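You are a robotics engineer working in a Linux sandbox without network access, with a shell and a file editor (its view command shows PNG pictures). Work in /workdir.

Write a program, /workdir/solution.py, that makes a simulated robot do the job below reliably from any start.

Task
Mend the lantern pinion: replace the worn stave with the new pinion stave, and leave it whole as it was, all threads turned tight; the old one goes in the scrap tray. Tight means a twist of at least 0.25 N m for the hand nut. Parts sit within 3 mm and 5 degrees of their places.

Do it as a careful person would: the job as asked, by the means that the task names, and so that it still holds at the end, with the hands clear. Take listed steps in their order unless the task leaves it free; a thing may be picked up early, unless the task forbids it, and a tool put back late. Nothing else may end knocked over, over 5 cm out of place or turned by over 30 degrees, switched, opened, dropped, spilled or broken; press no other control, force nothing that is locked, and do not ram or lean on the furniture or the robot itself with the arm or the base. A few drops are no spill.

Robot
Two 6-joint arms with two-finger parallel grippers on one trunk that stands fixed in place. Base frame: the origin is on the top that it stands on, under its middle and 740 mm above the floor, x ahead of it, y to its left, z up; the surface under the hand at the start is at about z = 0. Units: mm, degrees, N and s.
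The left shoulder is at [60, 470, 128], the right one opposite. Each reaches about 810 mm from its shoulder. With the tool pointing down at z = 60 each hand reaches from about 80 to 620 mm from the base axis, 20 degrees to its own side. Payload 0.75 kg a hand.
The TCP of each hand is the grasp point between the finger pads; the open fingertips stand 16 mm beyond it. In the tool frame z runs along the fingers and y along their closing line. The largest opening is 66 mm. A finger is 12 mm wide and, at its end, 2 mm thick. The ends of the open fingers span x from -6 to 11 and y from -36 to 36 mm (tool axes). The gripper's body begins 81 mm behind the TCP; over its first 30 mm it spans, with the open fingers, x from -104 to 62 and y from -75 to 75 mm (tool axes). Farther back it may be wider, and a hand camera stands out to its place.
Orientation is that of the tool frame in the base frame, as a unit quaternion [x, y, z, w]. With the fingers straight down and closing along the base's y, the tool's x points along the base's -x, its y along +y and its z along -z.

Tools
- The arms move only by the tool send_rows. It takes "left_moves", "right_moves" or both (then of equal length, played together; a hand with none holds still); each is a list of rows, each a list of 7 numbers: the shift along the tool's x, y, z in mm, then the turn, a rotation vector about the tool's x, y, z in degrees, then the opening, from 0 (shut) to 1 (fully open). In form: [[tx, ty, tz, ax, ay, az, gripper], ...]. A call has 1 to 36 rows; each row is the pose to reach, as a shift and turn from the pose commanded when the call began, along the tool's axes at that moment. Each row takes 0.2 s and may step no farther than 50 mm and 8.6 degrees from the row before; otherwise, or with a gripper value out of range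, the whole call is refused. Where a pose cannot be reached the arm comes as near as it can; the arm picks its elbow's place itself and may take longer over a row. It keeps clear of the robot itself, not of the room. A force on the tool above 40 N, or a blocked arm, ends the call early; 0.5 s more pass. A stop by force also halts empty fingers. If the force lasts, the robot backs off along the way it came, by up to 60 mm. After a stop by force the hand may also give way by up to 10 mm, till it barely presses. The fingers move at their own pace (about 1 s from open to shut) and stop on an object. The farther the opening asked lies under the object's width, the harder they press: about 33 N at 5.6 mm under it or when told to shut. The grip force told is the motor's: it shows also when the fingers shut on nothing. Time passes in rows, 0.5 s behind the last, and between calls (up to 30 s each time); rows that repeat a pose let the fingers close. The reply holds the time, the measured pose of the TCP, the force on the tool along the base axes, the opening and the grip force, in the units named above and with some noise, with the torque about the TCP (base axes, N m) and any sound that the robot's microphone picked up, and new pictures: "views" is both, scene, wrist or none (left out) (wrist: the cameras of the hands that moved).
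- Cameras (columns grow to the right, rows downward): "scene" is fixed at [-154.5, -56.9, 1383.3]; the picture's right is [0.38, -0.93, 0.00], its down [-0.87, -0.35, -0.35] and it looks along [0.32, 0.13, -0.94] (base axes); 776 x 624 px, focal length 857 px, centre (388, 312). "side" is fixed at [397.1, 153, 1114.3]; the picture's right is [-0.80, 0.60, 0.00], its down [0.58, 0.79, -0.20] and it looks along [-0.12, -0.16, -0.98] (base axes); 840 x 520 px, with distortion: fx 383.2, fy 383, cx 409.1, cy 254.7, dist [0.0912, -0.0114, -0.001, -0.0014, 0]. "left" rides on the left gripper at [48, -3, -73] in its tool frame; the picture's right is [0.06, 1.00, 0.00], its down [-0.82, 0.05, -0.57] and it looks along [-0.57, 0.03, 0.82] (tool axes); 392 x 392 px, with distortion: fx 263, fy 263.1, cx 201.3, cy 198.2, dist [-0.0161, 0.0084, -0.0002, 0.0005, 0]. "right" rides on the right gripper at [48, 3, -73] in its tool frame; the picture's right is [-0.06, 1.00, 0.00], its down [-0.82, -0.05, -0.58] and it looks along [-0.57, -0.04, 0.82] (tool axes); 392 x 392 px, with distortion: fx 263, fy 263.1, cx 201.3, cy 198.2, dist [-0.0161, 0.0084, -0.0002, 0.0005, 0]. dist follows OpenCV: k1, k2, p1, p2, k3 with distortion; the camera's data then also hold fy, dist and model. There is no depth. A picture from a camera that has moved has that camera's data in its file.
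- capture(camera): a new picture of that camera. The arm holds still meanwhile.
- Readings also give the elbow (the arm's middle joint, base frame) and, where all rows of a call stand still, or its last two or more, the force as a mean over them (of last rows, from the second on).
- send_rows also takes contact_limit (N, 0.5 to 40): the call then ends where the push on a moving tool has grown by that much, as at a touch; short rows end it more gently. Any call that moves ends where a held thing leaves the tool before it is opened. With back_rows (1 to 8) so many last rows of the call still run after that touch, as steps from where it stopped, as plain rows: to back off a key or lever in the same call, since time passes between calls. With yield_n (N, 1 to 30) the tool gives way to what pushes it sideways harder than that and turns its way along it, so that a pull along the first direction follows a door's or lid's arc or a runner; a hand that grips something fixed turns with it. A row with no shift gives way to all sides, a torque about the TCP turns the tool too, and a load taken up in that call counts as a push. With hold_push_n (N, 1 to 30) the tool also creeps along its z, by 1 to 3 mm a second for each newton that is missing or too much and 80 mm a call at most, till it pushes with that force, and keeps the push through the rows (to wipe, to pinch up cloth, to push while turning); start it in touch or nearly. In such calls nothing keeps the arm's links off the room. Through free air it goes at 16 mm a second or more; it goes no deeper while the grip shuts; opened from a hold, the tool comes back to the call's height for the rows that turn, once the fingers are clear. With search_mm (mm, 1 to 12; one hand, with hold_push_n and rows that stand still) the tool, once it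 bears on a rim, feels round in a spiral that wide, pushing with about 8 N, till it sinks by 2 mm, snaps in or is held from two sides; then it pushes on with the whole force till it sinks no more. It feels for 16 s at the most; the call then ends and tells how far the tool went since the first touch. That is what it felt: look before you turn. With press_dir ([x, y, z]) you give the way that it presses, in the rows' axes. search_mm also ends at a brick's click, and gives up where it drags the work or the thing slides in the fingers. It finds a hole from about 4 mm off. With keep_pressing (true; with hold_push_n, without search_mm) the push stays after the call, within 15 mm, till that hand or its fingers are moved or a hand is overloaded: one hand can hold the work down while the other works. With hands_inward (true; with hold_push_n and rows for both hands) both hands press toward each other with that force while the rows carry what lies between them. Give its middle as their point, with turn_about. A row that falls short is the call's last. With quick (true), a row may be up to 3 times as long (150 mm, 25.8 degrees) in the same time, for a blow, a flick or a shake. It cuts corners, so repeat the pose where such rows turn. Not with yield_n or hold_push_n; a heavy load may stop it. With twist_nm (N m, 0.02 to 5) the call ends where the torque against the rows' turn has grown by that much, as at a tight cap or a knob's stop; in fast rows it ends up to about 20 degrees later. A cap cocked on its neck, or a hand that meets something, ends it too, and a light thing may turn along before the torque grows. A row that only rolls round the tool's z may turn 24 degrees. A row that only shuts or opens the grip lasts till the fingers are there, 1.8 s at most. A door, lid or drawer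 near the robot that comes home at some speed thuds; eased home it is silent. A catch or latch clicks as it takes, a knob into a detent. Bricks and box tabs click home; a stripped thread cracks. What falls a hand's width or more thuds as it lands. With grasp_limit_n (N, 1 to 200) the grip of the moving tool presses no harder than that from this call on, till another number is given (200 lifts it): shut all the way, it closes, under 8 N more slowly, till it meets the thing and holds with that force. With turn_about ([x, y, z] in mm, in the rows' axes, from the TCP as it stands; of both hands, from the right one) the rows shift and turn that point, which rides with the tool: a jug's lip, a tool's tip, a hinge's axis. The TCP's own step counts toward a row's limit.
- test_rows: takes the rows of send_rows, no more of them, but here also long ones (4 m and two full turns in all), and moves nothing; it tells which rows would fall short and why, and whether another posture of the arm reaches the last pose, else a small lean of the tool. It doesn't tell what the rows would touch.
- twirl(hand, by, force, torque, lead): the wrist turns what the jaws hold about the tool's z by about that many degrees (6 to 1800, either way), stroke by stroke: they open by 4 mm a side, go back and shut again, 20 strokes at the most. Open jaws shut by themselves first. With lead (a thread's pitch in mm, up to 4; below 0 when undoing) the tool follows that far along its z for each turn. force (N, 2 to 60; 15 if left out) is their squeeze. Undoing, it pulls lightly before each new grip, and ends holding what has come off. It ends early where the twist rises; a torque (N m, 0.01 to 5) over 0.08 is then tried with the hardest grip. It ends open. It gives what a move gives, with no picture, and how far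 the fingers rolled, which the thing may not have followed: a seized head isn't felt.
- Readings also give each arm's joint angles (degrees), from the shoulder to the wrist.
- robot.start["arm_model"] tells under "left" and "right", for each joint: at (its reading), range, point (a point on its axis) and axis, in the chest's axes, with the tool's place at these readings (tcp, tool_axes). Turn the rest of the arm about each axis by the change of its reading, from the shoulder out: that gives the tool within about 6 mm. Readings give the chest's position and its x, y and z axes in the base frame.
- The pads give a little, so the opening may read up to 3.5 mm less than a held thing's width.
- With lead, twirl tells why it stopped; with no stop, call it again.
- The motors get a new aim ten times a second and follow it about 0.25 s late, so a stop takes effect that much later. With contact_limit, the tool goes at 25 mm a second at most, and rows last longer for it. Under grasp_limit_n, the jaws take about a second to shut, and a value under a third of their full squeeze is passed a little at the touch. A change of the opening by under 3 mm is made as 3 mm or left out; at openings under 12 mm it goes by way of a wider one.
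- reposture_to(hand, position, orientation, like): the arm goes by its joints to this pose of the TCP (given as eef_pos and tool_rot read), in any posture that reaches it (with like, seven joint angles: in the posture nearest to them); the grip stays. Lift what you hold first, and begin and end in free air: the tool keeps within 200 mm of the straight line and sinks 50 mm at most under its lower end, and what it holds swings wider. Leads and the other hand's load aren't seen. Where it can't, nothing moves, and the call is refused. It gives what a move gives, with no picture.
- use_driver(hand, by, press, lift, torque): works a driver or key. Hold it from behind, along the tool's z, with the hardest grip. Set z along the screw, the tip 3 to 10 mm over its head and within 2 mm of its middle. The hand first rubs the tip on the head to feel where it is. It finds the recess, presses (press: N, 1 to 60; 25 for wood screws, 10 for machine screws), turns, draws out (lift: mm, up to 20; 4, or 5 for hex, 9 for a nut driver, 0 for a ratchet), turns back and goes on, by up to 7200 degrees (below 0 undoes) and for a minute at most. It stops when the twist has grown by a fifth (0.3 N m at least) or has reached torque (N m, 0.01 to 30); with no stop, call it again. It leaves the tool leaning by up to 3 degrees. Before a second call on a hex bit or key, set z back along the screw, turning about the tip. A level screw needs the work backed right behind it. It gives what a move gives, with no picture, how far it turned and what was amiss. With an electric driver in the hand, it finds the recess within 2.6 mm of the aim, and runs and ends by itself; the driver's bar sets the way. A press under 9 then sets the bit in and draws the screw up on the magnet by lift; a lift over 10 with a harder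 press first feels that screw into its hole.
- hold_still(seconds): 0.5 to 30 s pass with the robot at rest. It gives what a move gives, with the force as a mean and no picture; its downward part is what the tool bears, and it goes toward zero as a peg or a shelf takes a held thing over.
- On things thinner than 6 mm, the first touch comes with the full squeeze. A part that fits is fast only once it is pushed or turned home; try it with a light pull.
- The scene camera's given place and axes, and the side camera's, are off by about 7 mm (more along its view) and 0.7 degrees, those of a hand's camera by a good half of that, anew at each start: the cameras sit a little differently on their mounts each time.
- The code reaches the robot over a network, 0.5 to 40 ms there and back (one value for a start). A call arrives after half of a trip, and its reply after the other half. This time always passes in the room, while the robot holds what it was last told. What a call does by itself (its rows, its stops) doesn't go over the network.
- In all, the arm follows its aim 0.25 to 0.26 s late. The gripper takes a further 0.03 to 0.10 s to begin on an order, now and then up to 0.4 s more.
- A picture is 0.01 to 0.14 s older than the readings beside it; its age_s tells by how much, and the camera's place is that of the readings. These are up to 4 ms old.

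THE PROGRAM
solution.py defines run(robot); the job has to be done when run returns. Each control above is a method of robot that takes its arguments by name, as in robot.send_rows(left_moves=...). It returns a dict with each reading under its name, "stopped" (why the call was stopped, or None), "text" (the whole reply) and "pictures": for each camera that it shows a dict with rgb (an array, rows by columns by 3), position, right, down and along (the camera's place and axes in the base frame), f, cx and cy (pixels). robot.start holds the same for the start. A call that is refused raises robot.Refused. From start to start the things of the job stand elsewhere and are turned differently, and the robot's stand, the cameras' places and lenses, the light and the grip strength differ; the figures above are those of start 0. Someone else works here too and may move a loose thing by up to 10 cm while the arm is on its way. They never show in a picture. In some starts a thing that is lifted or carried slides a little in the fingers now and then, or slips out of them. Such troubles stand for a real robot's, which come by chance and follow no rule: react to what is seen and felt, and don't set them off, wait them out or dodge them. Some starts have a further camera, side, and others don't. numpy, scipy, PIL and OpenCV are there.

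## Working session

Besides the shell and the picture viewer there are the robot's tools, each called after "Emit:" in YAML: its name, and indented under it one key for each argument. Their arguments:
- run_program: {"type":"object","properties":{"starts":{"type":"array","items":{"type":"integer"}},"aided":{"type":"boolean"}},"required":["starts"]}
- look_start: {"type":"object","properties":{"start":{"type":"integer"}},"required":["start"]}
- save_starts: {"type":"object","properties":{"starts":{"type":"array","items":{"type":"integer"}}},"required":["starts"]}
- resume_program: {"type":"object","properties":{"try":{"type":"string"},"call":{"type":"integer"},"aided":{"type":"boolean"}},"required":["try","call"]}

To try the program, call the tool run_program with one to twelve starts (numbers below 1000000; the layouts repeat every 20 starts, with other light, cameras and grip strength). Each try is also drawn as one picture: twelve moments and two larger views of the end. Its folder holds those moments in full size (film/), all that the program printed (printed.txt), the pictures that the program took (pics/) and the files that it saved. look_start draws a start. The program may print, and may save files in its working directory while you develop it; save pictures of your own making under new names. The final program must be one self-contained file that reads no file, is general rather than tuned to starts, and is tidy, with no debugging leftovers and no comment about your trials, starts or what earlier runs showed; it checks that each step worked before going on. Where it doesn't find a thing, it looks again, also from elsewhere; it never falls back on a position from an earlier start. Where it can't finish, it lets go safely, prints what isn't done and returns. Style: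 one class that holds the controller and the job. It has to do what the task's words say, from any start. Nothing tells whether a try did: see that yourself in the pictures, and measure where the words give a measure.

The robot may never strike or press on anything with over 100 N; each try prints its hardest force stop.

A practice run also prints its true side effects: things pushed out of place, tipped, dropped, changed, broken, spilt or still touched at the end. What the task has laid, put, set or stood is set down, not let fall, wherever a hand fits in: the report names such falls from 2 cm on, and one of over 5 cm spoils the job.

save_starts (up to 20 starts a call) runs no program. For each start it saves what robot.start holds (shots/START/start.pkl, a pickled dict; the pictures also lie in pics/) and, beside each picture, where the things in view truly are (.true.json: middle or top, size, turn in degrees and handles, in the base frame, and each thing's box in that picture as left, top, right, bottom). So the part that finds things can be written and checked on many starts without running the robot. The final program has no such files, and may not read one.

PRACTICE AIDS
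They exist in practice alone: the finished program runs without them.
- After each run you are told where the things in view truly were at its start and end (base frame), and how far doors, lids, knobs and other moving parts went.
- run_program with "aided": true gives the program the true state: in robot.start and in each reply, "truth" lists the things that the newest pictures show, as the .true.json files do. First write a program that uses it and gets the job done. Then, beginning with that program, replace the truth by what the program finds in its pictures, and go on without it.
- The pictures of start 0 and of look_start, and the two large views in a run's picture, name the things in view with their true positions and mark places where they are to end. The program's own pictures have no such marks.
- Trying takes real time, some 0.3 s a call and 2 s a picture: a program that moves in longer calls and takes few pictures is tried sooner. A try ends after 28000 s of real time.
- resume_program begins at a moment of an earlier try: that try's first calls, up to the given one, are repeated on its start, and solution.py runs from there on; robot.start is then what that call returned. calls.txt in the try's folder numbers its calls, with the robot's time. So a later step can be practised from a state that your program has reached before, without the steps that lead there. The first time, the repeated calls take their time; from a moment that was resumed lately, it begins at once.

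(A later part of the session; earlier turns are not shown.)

```bash
cd /workdir && cat src/e_robot.py src/f_see.py
```

```text
# ---------------------------------------------------------------- the robot at its job

HOVER = 45.0
# The twist that is read, friction included, when the hand nut is safely tight, in N m.
TIGHT = 0.52
# Degrees by which a hand leans to grip what stands upright, and what has fallen over.
LEANS = (14, 18, 22, 26, 30, 35, 40)
TIPPING = (40, 34, 28, 20, 10, 0)
# About how far each joint stops short of its command.
FRICTION = np.radians([0.15, 0.75, 0.5, 0.3, 0.45, 0.3])


class PinionMender:
    def __init__(self, robot):
        self.robot = robot
        self.arms = [new_arm(robot.start, hand) for hand in ("left", "right")]
        self.take_in(robot.start)
        self.stand = self.board = self.main = self.socket = None
        self.touched = self.snapped = False
        self.parts, self.kept = {}, []

    def note(self, *words):  # DEV
        pass  # DEV

    def keep(self, name, pic, items):  # DEV
        pass  # DEV

    def other(self, arm):
        return self.arms[arm is self.arms[0]]

    # ------------------------------------------------------------ talking to the robot

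    def take_in(self, reply):
        self.reply = reply
        for arm in self.arms:
            if arm.hand + "_eef_pos" in reply:
                arm.q = read_angles(arm, reply)
                arm.width = reply[arm.hand + "_grip_width"]
                arm.force = np.array(reply[arm.hand + "_contact_force"], float)
                arm.moment = np.array(reply[arm.hand + "_moment"], float)

    def play(self, arm, rows, command, views="none", **options):
        """Plays rows that end at this command; tells why they were stopped, if they were."""
        moves = [[*map(float, row[:3]), *map(float, np.degrees(row[3:])), arm.opening / FULL_OPENING] for row in rows]
        try:
            reply = self.robot.send_rows(**{arm.hand + "_moves": moves}, views=views, **options)
        except self.robot.Refused as refusal:
            raise Trouble(f"a move was refused ({refusal})")
        self.take_in(reply)
        arm.command = chain(arm, arm.q)[0] if reply["stopped"] else command
        self.snapped |= "snap" in reply["text"]
        if arm.held and arm.width < arm.held.width / 2:
            part, arm.held = arm.held, None
            part.last = (self.tool(arm) @ part.in_hand)[:3, 3]
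            raise Trouble(f"the {part.name} has left the fingers")
        return reply["stopped"]

    def aim(self, arm):
        """The joint angles that are commanded."""
        q = angles_for(arm, arm.command, arm.q, truly=False)
        return arm.q if q is None else q

    def tool(self, arm):
        return true_pose(arm, arm.q)

    def send(self, arm, commands, views="none", **options):
        """Plays a list of commanded poses; tells why it was stopped, if it was."""
        for first in range(0, len(commands), 36):
            part = commands[first:first + 36]
            stopped = self.play(arm, [gap(arm.command, T) for T in part], part[-1],
                                views if first + 36 >= len(commands) else "none", **options)
            if stopped:
                return stopped
        return None

    def grip(self, arm, opening):
        arm.opening = float(opening)
        self.send(arm, [arm.command] * 2)

    def relax(self, arm):
        """Takes the push off whatever the hand bears on."""
        self.send(arm, [arm.command @ step(gap(arm.command, chain(arm, arm.q)[0]) * k / 3) for k in (1, 2, 3)])

    def roll(self, arm, degrees, pace=22.0, **options):
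        """Turns the tool about its own axis; tells why it was stopped, if it was."""
        n = int(np.ceil(abs(degrees) / pace))
        rows = [np.r_[NONE, UP * np.radians(degrees) * min(k / n, 1)] for k in range(1, min(n + 2, 37))]
        return self.play(arm, rows, arm.command @ step(rows[-1]), **options)

    # ------------------------------------------------------------ moving

    def move(self, arm, postures, pace):
        """Leads the joints through these postures, the tool at about pace mm for each row."""
        commands, here, last = [], self.aim(arm), arm.q
        for wanted in postures:
            lead = FRICTION * np.tanh((wanted - last) / (2 * FRICTION))
            ahead = wanted + lead
            poses = [chain(arm, here + s * (ahead - here))[0] for s in np.linspace(0, 1, 9)]
            steps = np.array([gap(A, B) for A, B in zip(poses, poses[1:])])
            longest, widest = np.linalg.norm(steps[:, :3], axis=1).max(), np.linalg.norm(steps[:, 3:], axis=1).max()
            n = int(np.ceil(8 * max(longest / pace, np.degrees(widest) / min(6.0, pace / 3.5), 0.1)))
            commands += [chain(arm, here + min(k / n, 1) * (ahead - here))[0] for k in range(1, n + 2)]
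            here, last = ahead, wanted
        stopped = self.send(arm, commands + commands[-1:])
        if stopped:
            raise Trouble(f"the {arm.hand} hand was stopped on its way ({stopped})")
        self.note("  lag", (self.tool(arm) - true_pose(arm, wanted))[:3, 3].round(1), np.degrees(arm.q - wanted).round(2), np.degrees(lead).round(2))  # DEV
        arm.command = arm.command @ step(0.7 * gap(arm.command, chain(arm, arm.q + lead)[0]))

    def travel(self, arm, goal, opening=None):
        """Takes the hand through free air to about this true pose."""
        if opening is not None:
            arm.opening = float(opening)
        self.move(arm, self.route(arm, goal), 18.0 if arm.held else 28.0)

    def tip(self, arm):
        """The point that is steered, in the tool's frame: the foot of what is held, else the pads."""
        return arm.held.in_hand[:3, 3] if arm.held else PAD

    def nudge(self, arm, shift, twist=NONE, **options):
        """Moves the command on by a shift, and a turn about the tip, that are given in true axes."""
        R, tip = self.tool(arm)[:3, :3], pose(self.tip(arm))
        return self.send(arm, [arm.command @ tip @ step(np.r_[shift @ R, twist @ R]) @ inv(tip)], **options)

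    def miss(self, arm, goal):
        tool, tip = self.tool(arm), self.tip(arm)
        return apply(goal, tip) - apply(tool, tip), rotvec(goal[:3, :3] @ tool[:3, :3].T)

    def steer(self, arm, goal, within=0.8, height=2.0, stride=3.0, push=22.0, until=None, guided=False):
        """Brings the tool to a true pose in small corrected steps, going down only while it is on line,
        unless it is guided. With until "above" or "below" it ends once it is past the goal's height that
        way. Tells whether it got there; it gives up after so many mm of push without progress."""
        stuck, last, tries = 0, None, 0
        for _ in range(80):
            shift, twist = self.miss(arm, goal)
            aside, askew = np.hypot(*shift[:2]), np.degrees(np.linalg.norm(twist))
            self.note("  steer", shift.round(1), np.degrees(twist).round(1), arm.force, np.degrees(arm.q - self.aim(arm)).round(2))  # DEV
            level = {None: abs(shift[2]) < height * (1 + 0.03 * tries), "below": shift[2] > 0, "above": shift[2] < 0}[until]
            tries += abs(shift[2]) < 2 * height
            slack = 1 + 0.04 * tries
            if level and (until or aside < within * slack and askew < 1.2 * slack):
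                return True
            if last is not None and last[1]:
                stuck = stuck + last[1] if abs(last[0] - shift[2]) < 0.25 else 0
            if stuck > push or stuck and np.linalg.norm(arm.force) > 35:
                return False
            least = stride if stuck > 2 else {None: 1.0, "below": 1.5, "above": stride}[until]
            rise = 0.0 if level else np.sign(shift[2]) * np.clip(0.45 * abs(shift[2]), least, stride)
            if aside > 2.5 * within and rise < 0 and not guided:
                rise = 0.0
            if guided:
                side = 0.7 * shift[:2] * max(0, 1 - 0.8 / (aside + 1e-6))
            else:
                side = np.where(np.abs(shift[:2]) > 0.4 * within, 0.7 * shift[:2], 0)
            twist = np.where(np.abs(twist) > np.radians(0.7), 0.5 * twist, 0)
            last = shift[2], abs(rise)
            if self.nudge(arm, np.r_[np.clip(side, -8, 8), rise], np.clip(twist, -0.06, 0.06)):
                return False
        return False

    def lift(self, arm, by, **options):
        """Goes straight up by at least so much; tells whether it got there."""
        return self.steer(arm, raised(self.tool(arm), by), until="above", guided=True, **options)
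    # ------------------------------------------------------------ seeing

    def resting(self, without=None):
        return [part for part in self.parts.values() if part.T is not None and part is not without]

    def scenery(self, board=True):
        """What stands where it was built, in the stand's frame; other things only hide it."""
        back = inv(self.stand)
        held = [placed(arm.held.shape, back @ self.tool(arm) @ arm.held.in_hand, False) for arm in self.arms if arm.held]
        return joined([STAND, placed(BOARD, back @ self.board, board), *held,
                       *[placed(part.shape, back @ part.T, part.mounted and part.landmark) for part in self.resting()]])

    def obstacles(self, without=None):
        """The solids of all things at rest."""
        return joined([placed(STAND, self.stand, False), placed(BOARD, self.board, False),
                       *[placed(part.shape, part.T, False) for part in self.resting(without)]]).solids

    def hand_solids(self, arm):
        return placed(hand_shape(arm.width), self.tool(arm), False).solids

    def seat(self, arm, pic):
        """Gives a hand's picture its true place."""
        tool = self.tool(arm)
        pic.eye, pic.arm, pic.solids = tool @ camera_seat(arm), arm, self.hand_solids(self.other(arm))
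        pic.blind[:] = 0
        blind_fingers(pic, tool, arm.width)

    def see_fingers(self, arm, data):
        """Learns from the fingers in a hand's picture how its camera is seated."""
        pic = picture(data)
        pic.eye = camera_seat(arm)
        doubt = adjoint(pic.eye) @ np.linalg.cholesky(arm.errors_cov[15:, 15:] + spread(0.3, 0.05) ** 2)
        found = search(pic, fingers(arm.width), np.eye(4), doubt, 36, scales=(0.88, 0.94, 1, 1.06, 1.12))
        self.note("fingers", arm.hand, found.good, found.seen)  # DEV
        if found.share > 0.7:
            arm.finger_sights.append(sight_of(found, np.eye(4), np.eye(4), pic.eye, None))
            calibrate(arm)

    def shift_stand(self, T):
        self.note("stand moved", gap(self.stand, T)[[0, 1, 5]] * [1, 1, 57.3])  # DEV
        for part in self.resting():
            if part.mounted:
                part.T = T @ inv(self.stand) @ part.T
        self.stand = T

    def pose_doubt(self, pic, T):
        """What the doubt of a hand's camera does to the pose T of a thing that it sees."""
        return adjoint(inv(T) @ self.tool(pic.arm)) @ camera_doubt(pic.arm, pic.arm.q)

    def follow_stand(self, pic):
        """Finds where the stand has got to, if a hand's picture shows enough of it."""
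        stand, doubt = self.scenery(board=False), self.pose_doubt(pic, self.stand)
        slide = spread(3, 1.5)[:, [0, 1, 5]]
        found = search(pic, stand, self.stand, np.c_[slide, doubt], 12)
        astray = found.seen >= 100 and found.share < 0.45
        if astray:
            poses = self.stand @ poses_of(around(115, 4), around(115, 4), 0, 0, 0, around(30, 5))
            found = hunt([pic], stand, poses, np.c_[slide, doubt], apart=6.0, blur=2.5)
            self.note("stand astray", found.good, found.seen)  # DEV
        if found.good >= 60 and found.share > 0.6:
            self.touched = astray
            if astray or np.linalg.norm(found.moved[:3]) > 0.35:
                self.shift_stand(found.start @ step(slide @ found.moved[:3]))
            if astray:
                raise Trouble("the stand has been moved")

    def look(self, arm):
        """Takes a hand's picture and learns from the stand and the board in it where the hand truly is."""
        self.send(arm, [arm.command], views="wrist")
        pic, tool = picture(self.reply["pictures"][arm.hand]), self.tool(arm)
        self.seat(arm, pic)
        if len(arm.sights) >= 4:
            found = fit([pic], self.scenery(board=False), self.stand, self.pose_doubt(pic, self.stand))
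            if self.touched or found.seen >= 100 and found.share < 0.45:
                self.follow_stand(pic)
        doubt = self.pose_doubt(pic, self.stand)
        if arm.sights:
            found = search(pic, self.scenery(), self.stand, doubt, 15 if len(arm.sights) < 4 else 6)
        else:
            found = search(pic, self.scenery(), self.stand, doubt, 54, rolls=(-5, 0, 5), scales=(0.92, 1, 1.08))
        pic.sure = found.good >= 40 and found.share > 0.6 and not self.touched
        if pic.sure:
            arm.sights.append(sight_of(found, self.stand, tool, pic.eye, arm.q))
            calibrate(arm)
            self.seat(arm, pic)
        self.note("look", arm.hand, found.good, found.seen, "moved", gap(tool, self.tool(arm))[:3].round(2), "strain", round(np.linalg.norm(found.moved), 1))  # DEV
        self.keep("look", pic, [(self.scenery(), self.stand)])  # DEV
        return pic

    def see_part(self, pics, part, rises=0):
        """Sharpens the pose of a part that should rest about where it is thought to, or higher by one of
        the rises; tells whether it does."""
        level = pose(part.T[:3, 3])
        rest, lying = pose(NONE, part.T[:3, :3]), tilt_of(part.T) > 45
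        spins = around(30, 6) if part.period == 60 else around(12, 4) if lying else 0
        shifts = 0 if part.mounted else around(8, 2)
        doubt = adjoint(inv(rest)) @ spread([0.4, 0.4, 1.5] if part.mounted else [2, 2, 0.2], [0.3, 0.3, 4])
        if not pics[-1].sure or not part.mounted:
            doubt = np.c_[doubt, self.pose_doubt(pics[-1], part.T)]
        found = hunt(pics, part.shape, level @ poses_of(shifts, shifts, rises, 0, 0, spins) @ rest, doubt, self.obstacles(part))
        self.note("part", part.name, found.good, found.seen, gap(part.T, found.T)[:3].round(1), np.degrees(gap(part.T, found.T)[3:]).round(1), found.T[:3, 3].round(1))  # DEV
        for pic in pics:  # DEV
            self.keep("part", pic, [(part.shape, found.T, self.obstacles(part))])  # DEV
        if found.good < 12 or found.share < 0.55:
            return False
        place = np.r_[part.T[:2, 3], found.T[2, 3]] if part.mounted else found.T[:3, 3]
        part.T = upright(*place, yaw_of(found.T @ inv(rest)) if part.period or lying else 0) @ rest
        return True

    def lose(self, part):
        part.last, part.T = middle_of(part, part.T), None

    def confirm(self, pics, part, rises=0):
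        """Like see_part, but a part that isn't there counts as lost."""
        if not self.see_part(pics, part, rises):
            self.lose(part)
            raise Trouble(f"the {part.name} isn't where it was")

    def ground(self, places):
        """The points of the highest surface over these level places."""
        on_board = (np.abs(apply(inv(self.board), np.c_[places, np.zeros(len(places))])[:, :2] - [54.3, 0]) < [174, 468]).all(1)
        points = np.c_[places, BOARD_TOP * on_board]
        for solid in self.obstacles():
            top = apply(solid[0], UP * solid[2])[2]
            over = distances(solid, np.c_[places, np.full(len(places), top - 1)]) < 0
            points[over, 2] = np.maximum(points[over, 2], top)
        return points

    def seats(self, part):
        """The poses that a part can have in the pinion and in the holders, and whether it is then mounted."""
        if part.kind in STACK:
            heights = np.arange(part.seat, SHAFT_TOP + 1, 1.5)
            return [(self.stand @ poses_of(0, 0, heights, 0, 0, np.arange(0, part.period or 1, 6)), True)]
        if part.kind != "stave":
            return []
        holes = [pose(hole) for hole in apply(self.board, HOLDER_HOLES) if clearance(self.obstacles(), hole[None] + UP * 60) > 0]
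        sockets = [] if self.socket is None else [(self.stand @ poses_of(*self.socket, 0, 0, 0), True)]
        return sockets + [(np.array(holes), False)]

    def spy(self, pics, part, point, reach):
        """The likely poses of a part up to reach from a point, the likeliest first, each with its credit and
        whether it is mounted. They are sought in the first picture and checked in the others."""
        pic, solids, eye = pics[0], self.obstacles(), pics[0].eye[:3, 3]
        pitch = np.linalg.norm(point - eye) / (60 if girth(part.shape) > 40 else 85)
        places = self.ground(point[:2] + lattice(around(reach, pitch), around(reach, pitch)))
        places = places[shows(pic, project(pic, apply(inv(pic.eye), places + UP * 8)), 8)
                        & ~hidden(solids, eye, places + UP * 10, -1.0) & (np.linalg.norm(places - eye, axis=1) < 480)]
        places = np.array([pose(place) for place in places]).reshape(-1, 4, 4)
        seats, finds = self.seats(part), []
        for k, (poses, mounted) in enumerate(seats + [(products(places, rest), False) for rest in rests(part)]):
            poses = poses[np.abs(poses[:, :2, 3] - point[:2]).max(1) < reach + part.height]
            if part.warm:
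                poses = poses[warmth(pic, part.shape, poses) > 0.25]
            if not len(poses):
                continue
            doubt = spread(1.0, 1.0) if mounted else spread(2.5, 4.0)
            found = hunt([pic], part.shape, poses, doubt, solids, keep=6, apart=5.0, blur=2.2, rank=credit)
            T = found.start
            if not mounted:
                T = upright(0, 0, 0, rotvec(found.T[:3, :3] @ T[:3, :3].T)[2]) @ T
                T[:3, 3] += middle_of(part, found.T) - middle_of(part, T)
            credits = [credit(found)] + [credit(search(other, part.shape, found.T, doubt, 6, solids)) for other in pics[1:]]
            finds.append(Record(T=T, mounted=mounted, credit=(np.mean(credits) + min(credits)) / 2 + 0.08 * (k < len(seats))))
            self.note("spy", part.name, mounted, found.good, found.seen, "credit", np.round(credits, 2), found.T[:3, 2:].T.round(1).ravel())  # DEV
            self.keep("spy", pic, [(part.shape, found.T, solids)])  # DEV
        return sorted((find for find in finds if find.credit > 0.42), key=lambda find: -find.credit)

    def look_both(self, arm):
        return [self.look(self.other(arm)), self.look(arm)]

    def see_held(self, arm, both=False):
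        """Measures how a part lies in the fingers, with the hand's own camera and perhaps the other's."""
        part = arm.held
        pics = self.look_both(arm) if both else [self.look(arm)]
        pads = self.tool(arm) @ pose(PAD)
        grasp = pose(-PAD) @ part.in_hand
        doubt = np.c_[adjoint(inv(grasp)) @ spread([1.2, 0.5, 1.2], [1, 2, 1]), spread(0, 3)[:, 5]]
        slips = poses_of(around(8, 2), 0, around(8, 2), 0, around(15, 3), 0)
        spins = poses_of(0, 0, 0, 0, 0, around(part.period / 2.5, 4))
        stayed = fit(pics, part.shape, pads @ grasp, doubt, self.obstacles())
        slid = hunt(pics, part.shape, products(pads @ slips @ grasp, spins), doubt, self.obstacles())
        found = slid if merit(slid) > merit(stayed) + 4 + 0.08 * stayed.seen else stayed
        self.note("held", part.name, (stayed.good, stayed.seen), (slid.good, slid.seen), found is slid, gap(pads @ grasp, found.T)[:3].round(1), np.degrees(gap(pads @ grasp, found.T)[3:]).round(1), "at", found.T[:3, 3].round(1), round(tilt_of(found.T), 1), round(np.degrees(yaw_of(found.T)), 1))  # DEV
        for pic in pics:  # DEV
            self.keep("held", pic, [(part.shape, found.T, self.obstacles())])  # DEV
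        if found.good >= 12 and found.share > 0.5:
            part.in_hand = inv(self.tool(arm)) @ found.T
```

```bash
cd /workdir && cat src/g_plan.py src/h_handle.py
```

```text
    # ------------------------------------------------------------ planning

    def surroundings(self, arm, without=None):
        """All that a hand must keep clear of."""
        other = self.other(arm)
        held = placed(other.held.shape, self.tool(other) @ other.held.in_hand, False).solids if other.held else []
        feet = [(pose(each.points[0] * [1, 1, 0]), 0, 190, 95, None) for each in self.arms]
        return TABLE + feet + placed(BEYOND, self.board).solids + self.obstacles(without) + self.hand_solids(other) + held

    def body(self, arm, width):
        """Points all over a hand and what it holds."""
        if arm.held:
            return np.vstack([hand_points(arm.width), apply(arm.held.in_hand, skin(arm.held.shape))])
        return hand_points(width)

    def route(self, arm, goal):
        """Postures that lead to a true pose of the tool: the shortest way that has room enough."""
        solids, body = self.surroundings(arm), self.body(arm, max(arm.width, arm.opening))
        ends = self.tool(arm), goal
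        nodes = [arm.q, posture(arm, goal)]
        if nodes[1] is None:
            raise Trouble(f"the {arm.hand} hand can't reach {np.round(goal[:3, 3])}")
        for T in ends:
            shifts = [UP * 50, UP * 110, *(60 * spokes(8) + UP * 25), *(120 * spokes(6) + UP * 60), -70 * T[:3, 2]]
            stops = [*[pose(shift) @ T for shift in shifts], perch(arm, heading(arm, T[:3, 3]))]
            nodes += [posture(arm, stop) for stop in stops if ease(arm, stop) > 3]
        nodes, rooms = np.array(nodes), [clearance(solids, apply(T, body)) for T in ends]
        places = np.array([model(arm, q)[0][:3, 3] for q in nodes])
        lengths = np.linalg.norm(places - places[:, None], axis=2) + 60 * np.abs(nodes - nodes[:, None]).max(2) + 25

        def lack(q):
            T = model(arm, q)[0]
            wanted = min(22, *(room - 2 + 0.3 * np.linalg.norm(T[:3, 3] - end[:3, 3]) for room, end in zip(rooms, ends)))
            return max(0.0, wanted - clearance(solids, apply(T, body), 25.0))

        lacks = np.array([0, 0] + [lack(q) for q in nodes[2:]])
        lacks, tried = np.maximum(lacks, lacks[:, None]), set()
        while True:
            toward, way = dijkstra(lengths + 40 * lacks, indices=1, return_predecessors=True)[1], [0]
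            while way[-1] != 1:
                way.append(toward[way[-1]])
            legs = set(zip(way, way[1:]))
            if legs <= tried:
                break
            for a, b in legs - tried:
                lacks[a, b] = lacks[b, a] = max(lack(q) for q in np.linspace(nodes[a], nodes[b], int(lengths[a, b] / 18) + 2)[1:])
                tried |= {(a, b), (b, a)}
        self.note("route", arm.hand, goal[:3, 3].round(), np.array(way), np.round([lacks[leg] for leg in legs], 1), np.round(rooms), len(tried) // 2)  # DEV
        if max(lacks[leg] for leg in legs) > 14:
            raise Trouble(f"the {arm.hand} hand finds no free way")
        return nodes[way[1:]]

    def choose(self, arm, options, body, lifts, without=None, enough=8.0):
        """Of the options, each a cost and a true pose of the tool, the one that best joins low cost with
        room for the body and ease for the joints, also when it is lifted by each of the lifts."""
        solids, best, least = self.surroundings(arm, without), None, np.inf
        for cost, goal in sorted(options, key=lambda option: option[0]):
            if cost >= least:
                break
            room = min(clearance(solids, apply(goal, body) + UP * lift, enough) for lift in lifts)
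            if room > 1.5 and cost + enough - room < least:
                margin = min(ease(arm, raised(goal, lift)) for lift in (lifts[0], lifts[-1]))
                total = cost + enough - room + max(0, 28 - margin) / 4
                if margin > 4 and total < least:
                    best, least = goal, total
                    about = cost, room, margin  # DEV
        if best is None:
            raise Trouble(f"the {arm.hand} hand finds no room")
        self.note("chosen", arm.hand, best[:3, 3].round(), "yaw", round(np.degrees(facing(best))), "lean", round(lean_of(best)), "cost room ease", np.round(about, 1))  # DEV
        return best

    def make_way(self, arm, point):
        """Parks the other hand if it is near a point at which this one has to work."""
        if clearance(self.hand_solids(self.other(arm)), point[None], 130.0) < 130:
            self.park(self.other(arm))

    def plan_grip(self, arm, part, T, leans, rise):
        """The best grip on a part at T that lets it be lifted by rise, as the tool's pose in the part's frame.
        The first of the leans is liked best. What has fallen over is gripped so that it can be turned up."""
        point = apply(T, UP * part.grip)
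        self.make_way(arm, point)
        ways = [(yaw, 1) for yaw in yaw_of(T) + np.radians(part.squares)]
        if T[2, 2] < 0.7:
            point[2], leans = max(point[2], extent(part, T)[0] + 10), TIPPING
            along = np.arctan2(T[1, 2], T[0, 2])
            ways += [(yaw, -1) for yaw, _ in ways]
            if tilt_of(T) > 45:
                ways = [(along, -1)] + [(along + np.pi, 1)] * (part.kind != "stave")
        options = []
        for yaw, sense in ways:
            aside = abs(np.degrees(wrap(yaw - heading(arm, point))))
            options += [(aside / 20 + abs(lean - leans[0]) / 8, tool_at(point, yaw, sense * np.radians(lean))) for lean in leans if aside < 150]
        return inv(T) @ self.choose(arm, options, hand_points(part.opening), (0, 15, rise), part)

    def free_spot(self, arm, part, in_hand, kept=()):
        """A free place on the board, in the main arm's reach, for a part that the hand holds like this: the
        pose in which it is let go there, which is as nearly upright as the hand can lean."""
        solids, wide = self.obstacles() + list(kept), girth(part.shape)
        lean, turned = lean_of(inv(in_hand)), facing(inv(in_hand))
        tipped = pose(NONE, turn([0, np.radians(lean - np.clip(lean, -TIPPING[0], TIPPING[0])), 0])) @ upright(0, 0, 0, -turned)
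        tipped[:3, 3] -= [*middle_of(part, tipped)[:2], extent(part, tipped)[0]]
        options = []
        for spot in apply(self.board, lattice(np.arange(wide - 105, 215 - wide, 10), around(460 - wide, 10), BOARD_TOP)):
            near, far = np.sort([np.hypot(*(spot - each.points[0])[:2]) for each in (arm, self.main)])
            room = clearance(solids, spot[None] + UP * 10, wide + 35) - wide if 220 < near and far < 560 else 0
            if room > 14:
                cost = np.linalg.norm(spot - self.stand[:3, 3]) / 60 + max(0, far - 440, 300 - near) / 30 - room / 5
                options.append((cost, upright(*spot, heading(arm, spot)) @ tipped @ inv(in_hand)))
        return self.choose(arm, options, hand_points(part.opening), (9, 25, HOVER + 10), enough=12.0) @ in_hand

    def inspect(self, arm, point, distance, before=None):
        """Looks down at a point from so far away or a little farther, from where the least is in the way,
        and from another side than an eye that looked before."""
        self.make_way(arm, point)
        solids, seat = self.obstacles(), camera_seat(arm)
        options = []
        for aside, lean, more in lattice(around(80, 20), [-15, 0, 15, 30], [0, 50, 100]):
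            goal = tool_at(NONE, heading(arm, point) + np.radians(aside), np.radians(lean))
            goal[:3, 3] += point - apply(goal @ seat, (distance + more) * unit([0, -0.2, 1]))
            eye = apply(goal, seat[:3, 3])
            blocked = hidden(solids, eye, point + 15 * spokes(6) + UP * 10, -1.0).mean()
            alike = 0 if before is None else max(0, 0.45 - np.linalg.norm(unit(eye - point) - unit(before - point)))
            options.append((abs(aside) / 20 + abs(lean) / 15 + more / 25 + 8 * blocked + 15 * alike, goal))
        goal = self.choose(arm, options, self.body(arm, FULL_OPENING), (0,), enough=25.0)
        self.travel(arm, goal, None if arm.held else FULL_OPENING)
        return self.look(arm)

    def watch(self, arm, point):
        """Posts a hand where its camera sees the point from the side."""
        solids = self.obstacles()
        ring = point + 7 * spokes(6)
        options = []
        for aside in (0, -15, 15, -30, 30, -45, 45):
            yaw = heading(arm, point) + np.radians(aside)
            for distance in (185, 210):
                goal = tool_at([*(point[:2] - distance * np.array([np.cos(yaw), np.sin(yaw)])), 150], yaw, np.radians(40))
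                blocked = hidden(solids, (goal @ camera_seat(arm))[:3, 3], ring, -1.0).mean()
                options.append((abs(aside) / 20 + distance / 25 + 6 * blocked, goal))
        self.travel(arm, self.choose(arm, options, hand_points(FULL_OPENING), (0,), enough=25.0), FULL_OPENING)
        return self.look(arm)
    # ------------------------------------------------------------ handling

    def reach_for(self, arm, part, grip, hover=HOVER):
        """Brings the open fingers round a part; grip is the tool's pose in the part's frame."""
        self.travel(arm, raised(part.T @ grip, hover), part.opening)
        over = extent(part, part.T)[1] - apply(part.T @ grip, PAD)[2] + 13
        for rise, within, height in ((min(over, hover), 1.5, 3.5), (0, 0.8, 1.5)):
            self.confirm([self.look(arm)], part)
            there = self.steer(arm, raised(part.T @ grip, rise), within, height, stride=4.0)
            if not there and np.linalg.norm(self.miss(arm, raised(part.T @ grip, rise))[0]) > 3:
                raise Trouble(f"the fingers don't get round the {part.name}")

    def shut_on(self, arm, part):
        self.grip(arm, 0)
        self.touched |= part.mounted
        if not part.width - 3 < arm.width < part.width + 7:
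            self.grip(arm, part.opening)
            raise Trouble(f"the fingers missed the {part.name}")
        part.in_hand = inv(self.tool(arm)) @ part.T
        part.in_hand[1, 3] -= apply(part.in_hand, UP * part.grip)[1]
        part.T, part.mounted, arm.held = None, False, part

    def let_go(self, arm, T):
        """Opens the fingers on a part that then rests at T (None if that isn't known), and lifts them clear."""
        self.relax(arm)
        part, arm.held = arm.held, None
        part.T, part.last = T, middle_of(part, self.tool(arm) @ part.in_hand)
        self.grip(arm, part.opening)
        self.lift(arm, HOVER if T is None else extent(part, T)[1] - apply(self.tool(arm), PAD)[2] + 20, stride=5.0)

    def take(self, arm, part, grip, rise):
        """Grips a part and draws it straight up by rise."""
        self.reach_for(arm, part, grip)
        T, mounted = part.T, part.mounted
        self.shut_on(arm, part)
        if not self.lift(arm, rise, push=36.0):
            part.mounted = mounted
            self.let_go(arm, T)
            raise Trouble(f"the {part.name} doesn't come up")
        self.touched |= mounted

    def lay_down(self, arm):
        """Sets what the hand holds down on the board; if it can't be held upright there, it tips into place."""
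        part = arm.held
        self.see_held(arm)
        spot = self.free_spot(arm, part, part.in_hand, self.kept if part.kind != "disc" else ())
        goal = spot @ inv(part.in_hand)
        self.travel(arm, raised(goal, 32))
        self.see_held(arm)
        if spot[2, 2] > 0.999:
            goal = upright(*spot[:3, 3], facing(goal) - facing(inv(part.in_hand))) @ inv(part.in_hand)
        self.steer(arm, goal, within=3.0, until="below", push=8.0, stride=4.0)
        T = self.tool(arm) @ part.in_hand
        if extent(part, T)[0] > BOARD_TOP + 6:
            self.lift(arm, 30)
            for other in self.resting():
                if not other.mounted:
                    self.lose(other)
            raise Trouble(f"something is in the way of the {part.name}")
        if spot[2, 2] > 0.999 and part.kind != "stave":
            self.let_go(arm, upright(*T[:2, 3], BOARD_TOP, yaw_of(T)))
            self.confirm([self.look(arm)], part)
        else:
            self.let_go(arm, None)

    def insert(self, arm, place, mouths, depth, push=12.0):
        """Puts what the hand holds on its place in the stand's frame and down to the depth. It has to find
        its way in at each of the heights in mouths."""
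        part = arm.held

        def seated(z, yaw):
            return self.stand @ upright(*place[:2], z, yaw)

        def goal(z):
            return seated(z, yaw) @ inv(part.in_hand)

        self.see_held(arm)
        options = []
        for yaw in np.radians(np.arange(0, 360, 60 if part.kind == "disc" else 10)):
            aside = abs(np.degrees(wrap(facing(goal(depth)) - heading(arm, self.stand[:3, 3]))))
            options += [(aside / 20, goal(depth))] * int(aside < 110)
        best = self.choose(arm, options, hand_points(part.opening), (0, 15, mouths[0] + 18 - depth))
        yaw = yaw_of(inv(self.stand) @ best @ part.in_hand)
        self.watch(self.other(arm), seated(mouths[0] + 10, 0)[:3, 3])
        self.travel(arm, goal(mouths[0] + 22))
        self.see_held(arm, both=True)
        for mouth in mouths:
            guided = mouth != mouths[0]
            for _ in range(5):
                self.steer(arm, goal(mouth + 7), 1.0, 2.5, guided=guided)
                self.see_held(arm, both=True)
                self.steer(arm, goal(mouth + 3), 0.5, 1.8, guided=guided)
                self.touched = True
                if self.steer(arm, goal(mouth - 6), stride=2.0, until="below", push=push, guided=guided):
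                    break
                self.note("blocked", self.miss(arm, goal(mouth))[0].round(1))  # DEV
                self.see_held(arm, both=True)
            else:
                self.lift(arm, mouths[0] - mouth + 15)
                raise Trouble(f"the {part.name} doesn't go in")
        self.steer(arm, goal(depth - 0.5), until="below", push=push, guided=True)
        if part.kind == "cap":
            self.press_home(arm)
        self.note("inserted", self.miss(arm, goal(depth))[0].round(1), arm.force)  # DEV
        part.mounted = True
        self.let_go(arm, seated(depth, yaw))
        self.touched = True
        self.check_seat(arm, part, depth)

    def press_home(self, arm):
        """Pushes straight down till the push fit snaps, or as hard as the arm may."""
        start = self.tool(arm)
        for _ in range(24):
            if self.snapped or np.linalg.norm(arm.force) > 35:
                break
            shift = self.miss(arm, start)[0][:2]
            if self.nudge(arm, np.r_[0.7 * shift * (np.hypot(*shift) > 0.8), -2.5]):
                break

    def check_seat(self, arm, part, depth):
        """Measures how high a part sits in the pinion; it has to be down at the depth."""
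        part.T[2, 3], landmark, part.landmark = depth, part.landmark, False
        seen = self.see_part(self.look_both(arm), part, np.arange(-1.5, part.mouth - depth + 3, 1.5))
        part.landmark = landmark
        if not seen or part.T[2, 3] > depth + 1.6:
            raise Trouble(f"the {part.name} doesn't sit in its place")
        part.T[2, 3] = depth

    # ------------------------------------------------------------ the hand nut

    def over_nut(self, arm, nut, yaw, rise=0.0):
        """The tool upright round the nut, with the nut's axis as its own."""
        return tool_at(nut.T[:3, 3] + UP * (nut.grip + rise), yaw) @ pose(PAD * [1, 0, 0])

    def come_to_nut(self, arm, nut):
        yaw = heading(arm, nut.T[:3, 3])
        self.reach_for(arm, nut, inv(nut.T) @ self.over_nut(arm, nut, yaw), hover=26.0)

    def wind_back(self, arm, nut, sense):
        """Rolls the open hand back for a stroke (sense 1 tightens), looks at the nut and shuts on its flats."""
        self.grip(arm, nut.opening)
        middle = heading(arm, nut.T[:3, 3])
        yaw = middle + sense * np.radians(132)
        yaw += wrap(yaw_of(nut.T) - yaw, np.radians(60))
        self.roll(arm, np.degrees(wrap(facing(self.tool(arm)) - middle) - (yaw - middle)))
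        self.confirm(self.look_both(arm), nut, around(3, 1))
        yaw += wrap(yaw_of(nut.T) - yaw, np.radians(60))
        self.steer(arm, self.over_nut(arm, nut, yaw), height=2.0)
        self.grip(arm, 0)
        self.touched = True
        if not nut.width - 3 < arm.width < nut.width + 7:
            raise Trouble("the fingers missed the hand nut")
        return np.degrees(sense * wrap(facing(self.tool(arm)) - middle)) + 160

    def stroke(self, arm, nut, degrees, pace, **options):
        """Turns the gripped nut; tells why it was stopped, if it was."""
        before = arm.q[5]
        stopped = self.roll(arm, degrees, pace, **options)
        turned = np.sign(degrees) * abs(arm.q[5] - before)
        height = np.clip(nut.T[2, 3] - PITCH * turned / (2 * np.pi), nut.seat, THREAD_TOP)
        nut.T = upright(*nut.T[:2, 3], height, yaw_of(nut.T) - turned)
        self.note("stroke", round(np.degrees(turned), 1), "z", round(height, 2), "w", arm.width, "M", arm.moment, arm.force)  # DEV
        return stopped

    def twist(self, arm):
        """The torque with which the hand turns about its own axis, in N m."""
        return -arm.moment @ chain(arm, arm.q)[0][:3, 2]

    def screw_down(self, arm, nut):
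        self.come_to_nut(arm, nut)
        for _ in range(16):
            room = self.wind_back(arm, nut, 1)
            if nut.T[2, 3] > THREAD_TOP - 1.5:
                self.nudge(arm, -4 * UP)
            free = np.clip((nut.T[2, 3] - nut.seat - 1.5) / PITCH * 360, 0, room)
            if free > 20:
                self.stroke(arm, nut, free, 22.0)
                room -= free
            while room > 55:
                turn = min(room - 40, 100)
                room -= turn
                if self.stroke(arm, nut, turn, 3.0, twist_nm=0.12) or self.twist(arm) > 0.3:
                    for _ in range(20):
                        self.stroke(arm, nut, 1.5, 1.5)
                        room -= 1.5
                        if self.twist(arm) > TIGHT:
                            self.relax(arm)
                            self.grip(arm, nut.opening)
                            self.lift(arm, 18, stride=4.0)
                            self.check_seat(arm, nut, nut.seat)
                            return
        self.grip(arm, nut.opening)
        self.lift(arm, 18, stride=4.0)
        raise Trouble("the hand nut doesn't come tight")

    def unscrew(self, arm, nut):
        self.come_to_nut(arm, nut)
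        for _ in range(14):
            room = self.wind_back(arm, nut, -1)
            last = nut.T[2, 3] > THREAD_TOP - 0.6
            self.stroke(arm, nut, -12, 2.0)
            self.stroke(arm, nut, 12 - room, 22.0)
            if last:
                break
        self.grip(arm, nut.opening)
        self.lift(arm, 18, stride=4.0)
        if not last:
            raise Trouble("the hand nut doesn't come up its thread")
```

```bash
cd /workdir && cat src/i_job.py; cat solution.py
```

```text
    # ------------------------------------------------------------ finding

    def locate(self):
        """Finds the pinion with the fixed cameras, else with those of the hands."""
        pictures = self.robot.start["pictures"]
        fixed = [name for name in pictures if name not in ("left", "right")]
        for yaw in (None, 0, 35, 70):
            if yaw is not None:
                for arm in self.arms:
                    inward = -np.sign(arm.points[0, 1]) * np.radians(yaw)
                    self.move(arm, [posture(arm, perch(arm, inward))], 28.0)
                    if yaw == 70:
                        break
                pictures = {name: self.robot.capture(camera=name)["pictures"][name] for name in pictures}
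            found = [find_pinion(picture(pictures[name]), spread([6, 6, 12], 0.6)) for name in fixed]
            if yaw is not None and not any(found):
                found = [find_pinion(picture(pictures[arm.hand]), spread(6, 4)) for arm in self.arms]
            if any(found):
                places, variances = zip(*filter(None, found))
                moves = [gap(places[0], T) for T in places]
                return places[0] @ step(np.average(moves, 0, 1 / np.array(variances)))
        raise Trouble("the pinion is nowhere to be seen")

    def furnish(self, stand):
        """Sets out the parts of a pinion whose stand has this pose."""
        self.stand = self.board = stand
        for name, kind in zip(("thread cap", "hand nut", "washer", "top disc"), STACK):
            self.parts[name] = new_part(name, kind, stand @ pose(UP * KINDS[kind].seat), True, kind == "disc")
        for k, socket in enumerate(SOCKETS):
            self.parts[f"stave {k + 1}"] = new_part(f"stave {k + 1}", "stave", stand @ pose(socket), True, True)
        for name, kind, end in (("new stave", "stave", -1), ("scrap tray", "tray", 1)):
            self.parts[name] = new_part(name, kind, None)
            self.parts[name].last = apply(stand, [0, 250 * end, 0])
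        self.main = self.nearest(stand[:3, 3])

    def nearest(self, point):
        return min(self.arms, key=lambda arm: np.linalg.norm(arm.points[0, :2] - point[:2]))

    def park(self, arm):
        self.travel(arm, perch(arm, 0.0))

    def view(self, arm, point, back, z, lean):
        """Looks toward a point from so far back, at the height z."""
        yaw = heading(arm, point)
        goal = tool_at([*(point[:2] - back * np.array([np.cos(yaw), np.sin(yaw)])), z], yaw, np.radians(lean))
        if clearance(self.hand_solids(self.other(arm)), apply(goal, hand_points(FULL_OPENING))) < 25:
            self.park(self.other(arm))
        self.travel(arm, goal, None if arm.held else FULL_OPENING)
        return self.look(arm)

    def learn_arms(self):
        for arm in (self.other(self.main), self.main):
            if not arm.finger_sights:
                self.see_fingers(arm, self.robot.start["pictures"][arm.hand])
            for back, z, lean in ((170, 260, 12), (110, 270, 22), (200, 220, 22), (185, 150, 40)):
                self.view(arm, self.stand[:3, 3], back, z, lean)
            if len(arm.sights) < 3:
                raise Trouble(f"the {arm.hand} hand's camera doesn't find the pinion")

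    def find(self, part):
        """Looks for a part all over the board, beginning where it was last."""
        points = apply(self.board, lattice([-30, 130], [-330, -110, 110, 330], BOARD_TOP))
        for point in [*self.ground(part.last[None, :2]), *sorted(points, key=lambda point: np.linalg.norm(point - part.last))]:
            for arm in sorted(self.arms, key=lambda arm: (arm.held is not None, arm is not self.nearest(point))):
                try:
                    if self.find_near(arm, part, point):
                        return
                except Trouble as trouble:
                    print(f"No view from there, as {trouble}.")
        raise Trouble(f"the {part.name} is nowhere to be seen")

    def find_near(self, arm, part, point):
        """Looks for a part round a point, then closely and from another side; tells whether it is found."""
        far, checked = self.inspect(arm, point, 330), []
        for guess in self.spy([far], part, point, 250):
            middle = middle_of(part, guess.T)
            if all(np.linalg.norm(middle - other) > 20 for other in checked):
                checked.append(middle)
                near = self.inspect(arm, middle, 170 + 2 * girth(part.shape), far.eye[:3, 3])
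                finds = self.spy([near, far], part, middle, 25)
                if finds and finds[0].credit > 0.58:
                    part.T, part.mounted = finds[0].T, finds[0].mounted
                    self.note("found", part.name, part.mounted, part.T[:3, 2:].T.round(1).ravel())  # DEV
                    return True
        return False

    def holder(self, part):
        return next((arm for arm in self.arms if arm.held is part), None)

    def lost(self):
        return [part for part in self.parts.values() if part.T is None and not self.holder(part)]

    # ------------------------------------------------------------ the job

    def keep_room(self):
        """Few places on the board are wide enough for the top disc, so one is kept free for it."""
        disc = self.parts["top disc"]
        spot = self.free_spot(self.main, disc, inv(tool_at(UP * disc.grip, 0, np.radians(LEANS[0]))))
        self.kept = placed(disc.shape, spot).solids

    def fetch(self, part, arms, plan):
        """Picks a part up with the first of the arms for which plan(arm) finds a grip."""
        poses = [part.T] + [part.T @ overturned(part)] * (part.kind == "stave" and tilt_of(part.T) > 45)
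        for arm in arms:
            for part.T in sorted(poses, key=lambda T: -T[:2, 2] @ (T[:2, 3] - arm.points[0, :2])):
                try:
                    grip = plan(arm)
                except Trouble:
                    continue
                self.take(arm, part, grip, self.rise(part))
                return arm
        raise Trouble(f"no hand gets at the {part.name}")

    def rise(self, part):
        """How far a part has to be lifted to come free."""
        return part.mouth + 12 - part.T[2, 3] if part.mounted else 22

    def set_out(self, part):
        """Sees to it that a part stands upright on the board, out of the way and in the main arm's reach."""
        for _ in range(5):
            if self.holder(part):
                self.lay_down(self.holder(part))
            if part.T is None:
                self.find(part)
            if (part.T[2, 2] > 0.9 and part.T[2, 3] < BOARD_TOP + 6 and 200 < np.hypot(*(part.T[:3, 3] - self.main.points[0])[:2]) < 590
                    and (part.kind == "disc" or clearance(self.kept, apply(part.T, skin(part.shape))) > 5)):
                return
            self.fetch(part, (self.main, self.other(self.main)),
                       lambda arm: self.plan_grip(arm, part, part.T, LEANS, max(self.rise(part), HOVER)))
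        raise Trouble(f"the {part.name} can't be set upright")

    def remove(self, name):
        """Takes a part off the shaft and sets it down on the board."""
        part = self.parts[name]
        if part.kind == "nut" and part.mounted:
            self.unscrew(self.main, part)
        self.set_out(part)

    def find_worn(self):
        """The worn stave is much darker than the others."""
        staves = [part for part in self.resting() if part.kind == "stave" and part.mounted]
        shades = []
        for arm in self.arms:
            pic = self.view(arm, self.stand[:3, 3], 130, 240, 20)
            row = []
            for stave in staves:
                front = unit((pic.eye[:3, 3] - stave.T[:3, 3]) * [1, 1, 0])
                points = stave.T[:3, 3] + np.vstack([8.5 * front + np.outer([58, 62, 66, 70], UP), 6 * front + np.outer([77, 80, 83], UP)])
                pixels = project(pic, apply(inv(pic.eye), points))
                seen = shows(pic, pixels) & ~hidden(self.obstacles(stave), pic.eye[:3, 3], points, 1.0)
                row.append(np.median(sample(pic, pixels[seen])[:, 0]) if seen.sum() > 1 else np.nan)
            shades.append(np.array(row) / np.nanmedian(row))
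        shades = np.ma.masked_invalid(shades).mean(0).filled(1.0)
        self.note("shades", shades)  # DEV
        if shades.min() > 0.7 * np.sort(shades)[1]:
            raise Trouble("the worn stave can't be told from the others")
        worn = staves[shades.argmin()]
        self.socket = (inv(self.stand) @ worn.T)[:3, 3]
        self.parts["worn stave"] = self.parts.pop(worn.name)
        worn.name, worn.shape, worn.warm, worn.landmark = "worn stave", WORN_STAVE, False, False

    def in_tray(self, part):
        at = apply(inv(self.parts["scrap tray"].T), middle_of(part, part.T))
        return bool((np.abs(at) < [52, 72, 30]).all())

    def scrap(self):
        """Draws the worn stave and lays it in the tray."""
        worn, tray = self.parts["worn stave"], self.parts["scrap tray"]
        arm = self.nearest(tray.T[:3, 3])
        if not arm.held:
            if self.in_tray(worn):
                return
            self.view(self.other(arm), self.stand[:3, 3], 230, 220, 25)
            self.fetch(worn, [arm], lambda arm: self.plan_grip(arm, worn, worn.T, (45, 50, 40, 55, 35, 30), HOVER))
        self.see_held(arm)
        self.confirm([self.view(arm, tray.T[:3, 3], 20, 230, 0)], tray)
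        options = []
        for yaw in yaw_of(tray.T) + np.radians(np.arange(0, 360, 15)):
            for lean in range(-50, 1, 5):
                tool = tool_at(NONE, yaw, np.radians(lean))
                points = apply(tool @ worn.in_hand, skin(worn.shape))
                middle = middle_of(worn, tool @ worn.in_hand)
                tool = pose([*tray.T[:2, 3], BOARD_TOP] - np.r_[middle[:2], points[:, 2].min() - TRAY_FLOOR]) @ tool
                options.append(((middle[2] - points[:, 2].min()) / 3 + 3 * abs(np.cos(yaw - yaw_of(tray.T))), tool))
        goal = self.choose(arm, options, hand_points(worn.opening), (0, 25, 60))
        self.travel(arm, raised(goal, 55))
        self.look(arm)
        self.steer(arm, goal, within=3.0, until="below", push=8.0, stride=5.0)
        self.note("scrap", (self.tool(arm) @ worn.in_hand)[:3, 3].round(1), tilt_of(self.tool(arm) @ worn.in_hand))  # DEV
        self.let_go(arm, None)
        self.find(worn)
        if not self.in_tray(worn):
            raise Trouble("the worn stave isn't in the tray")

    def mount(self, name):
        """Picks a part up and puts it in the pinion."""
        part = self.parts[name]
        place = self.socket if part.kind == "stave" else NONE
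        mouths = [part.mouth] + [TENON_TOP] * (part.kind == "disc")
        depth = THREAD_TOP if part.kind == "nut" else part.seat

        def plan(arm):
            seat, rise = self.stand @ upright(*place[:2], depth), mouths[0] + 18 - depth
            if part.T[2, 2] > 0.7:
                lean = lean_of(self.plan_grip(arm, part, seat, LEANS, rise))
                return self.plan_grip(arm, part, part.T, sorted(LEANS, key=lambda other: abs(other - lean))[:3], HOVER)
            grip = self.plan_grip(arm, part, part.T, TIPPING, HOVER)
            self.plan_grip(arm, part, seat, [lean_of(grip)], rise)
            return grip

        if part.mounted and part.T[2, 3] < depth + 1.6:
            return
        if part.kind == "stave":
            arm = self.holder(part) or self.fetch(part, sorted(self.arms, key=lambda arm: arm is not self.nearest(part.T[:3, 3])), plan)
        else:
            if not part.mounted:
                self.set_out(part)
            arm = self.fetch(part, [self.main], plan)
        self.snapped = False
        self.insert(arm, place, mouths, depth)
        if part.kind == "cap" and not self.snapped:
            part.T[2, 3] += 2
            raise Trouble("the thread cap hasn't snapped on")

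    def attempt(self, action, *arguments):
        """Does a step; where that goes wrong, frees the hands, looks for what is lost and tries again."""
        for left in reversed(range(6)):
            try:
                while self.lost():
                    self.find(self.lost()[0])
                return action(*arguments)
            except Trouble as trouble:
                print(f"Trouble: {trouble}.")
                self.trouble(trouble)  # DEV
                if not left:
                    raise
            self.free_hands()

    def free_hands(self):
        """Opens the empty hands and lifts them off whatever they are near."""
        for arm in self.arms:
            if not arm.held:
                if arm.opening == 0:
                    self.relax(arm)
                    self.grip(arm, min(FULL_OPENING, arm.width + 20))
                pads = apply(self.tool(arm), PAD)
                if any(np.linalg.norm(part.last - pads) < 80 for part in self.lost()) or clearance(self.obstacles(), pads[None]) < 15:
                    self.lift(arm, 35, stride=5.0)

    def steps(self):
        return [("learning where the hands are", self.learn_arms), ("making room", self.keep_room),
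                *[(f"taking off the {name}", self.remove, name) for name in ("thread cap", "hand nut", "washer", "top disc")],
                ("finding the worn stave", self.find_worn), ("scrapping the worn stave", self.scrap),
                *[(f"putting in the {name}", self.mount, name) for name in ("new stave", "top disc", "washer", "hand nut")],
                ("tightening the hand nut", lambda: self.screw_down(self.main, self.parts["hand nut"])),
                ("putting on the thread cap", self.mount, "thread cap")]

    def mend(self, first=0):
        steps = self.steps()[first:]
        try:
            if self.stand is None:
                self.furnish(self.locate())
                self.learn_arms()
                steps.pop(0)
            while steps:
                self.attempt(*steps[0][1:])
                steps.pop(0)
                self.mark(len(self.steps()) - len(steps))  # DEV
            print("The pinion is mended.")
        except Trouble as trouble:
            print(f"Stopped, as {trouble}. Not done: {'; '.join(step[0] for step in steps)}.")
        for arm in self.arms:
            try:
                if arm.held:
                    self.lay_down(arm)
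                self.park(arm)
            except Trouble as trouble:
                print(f"The {arm.hand} hand isn't clear, as {trouble}.")


def run(robot):
    PinionMender(robot).mend()
import sys; sys.path.insert(0,'/workdir')
from harness import *
def run(robot):
    Dev(robot).go()
```

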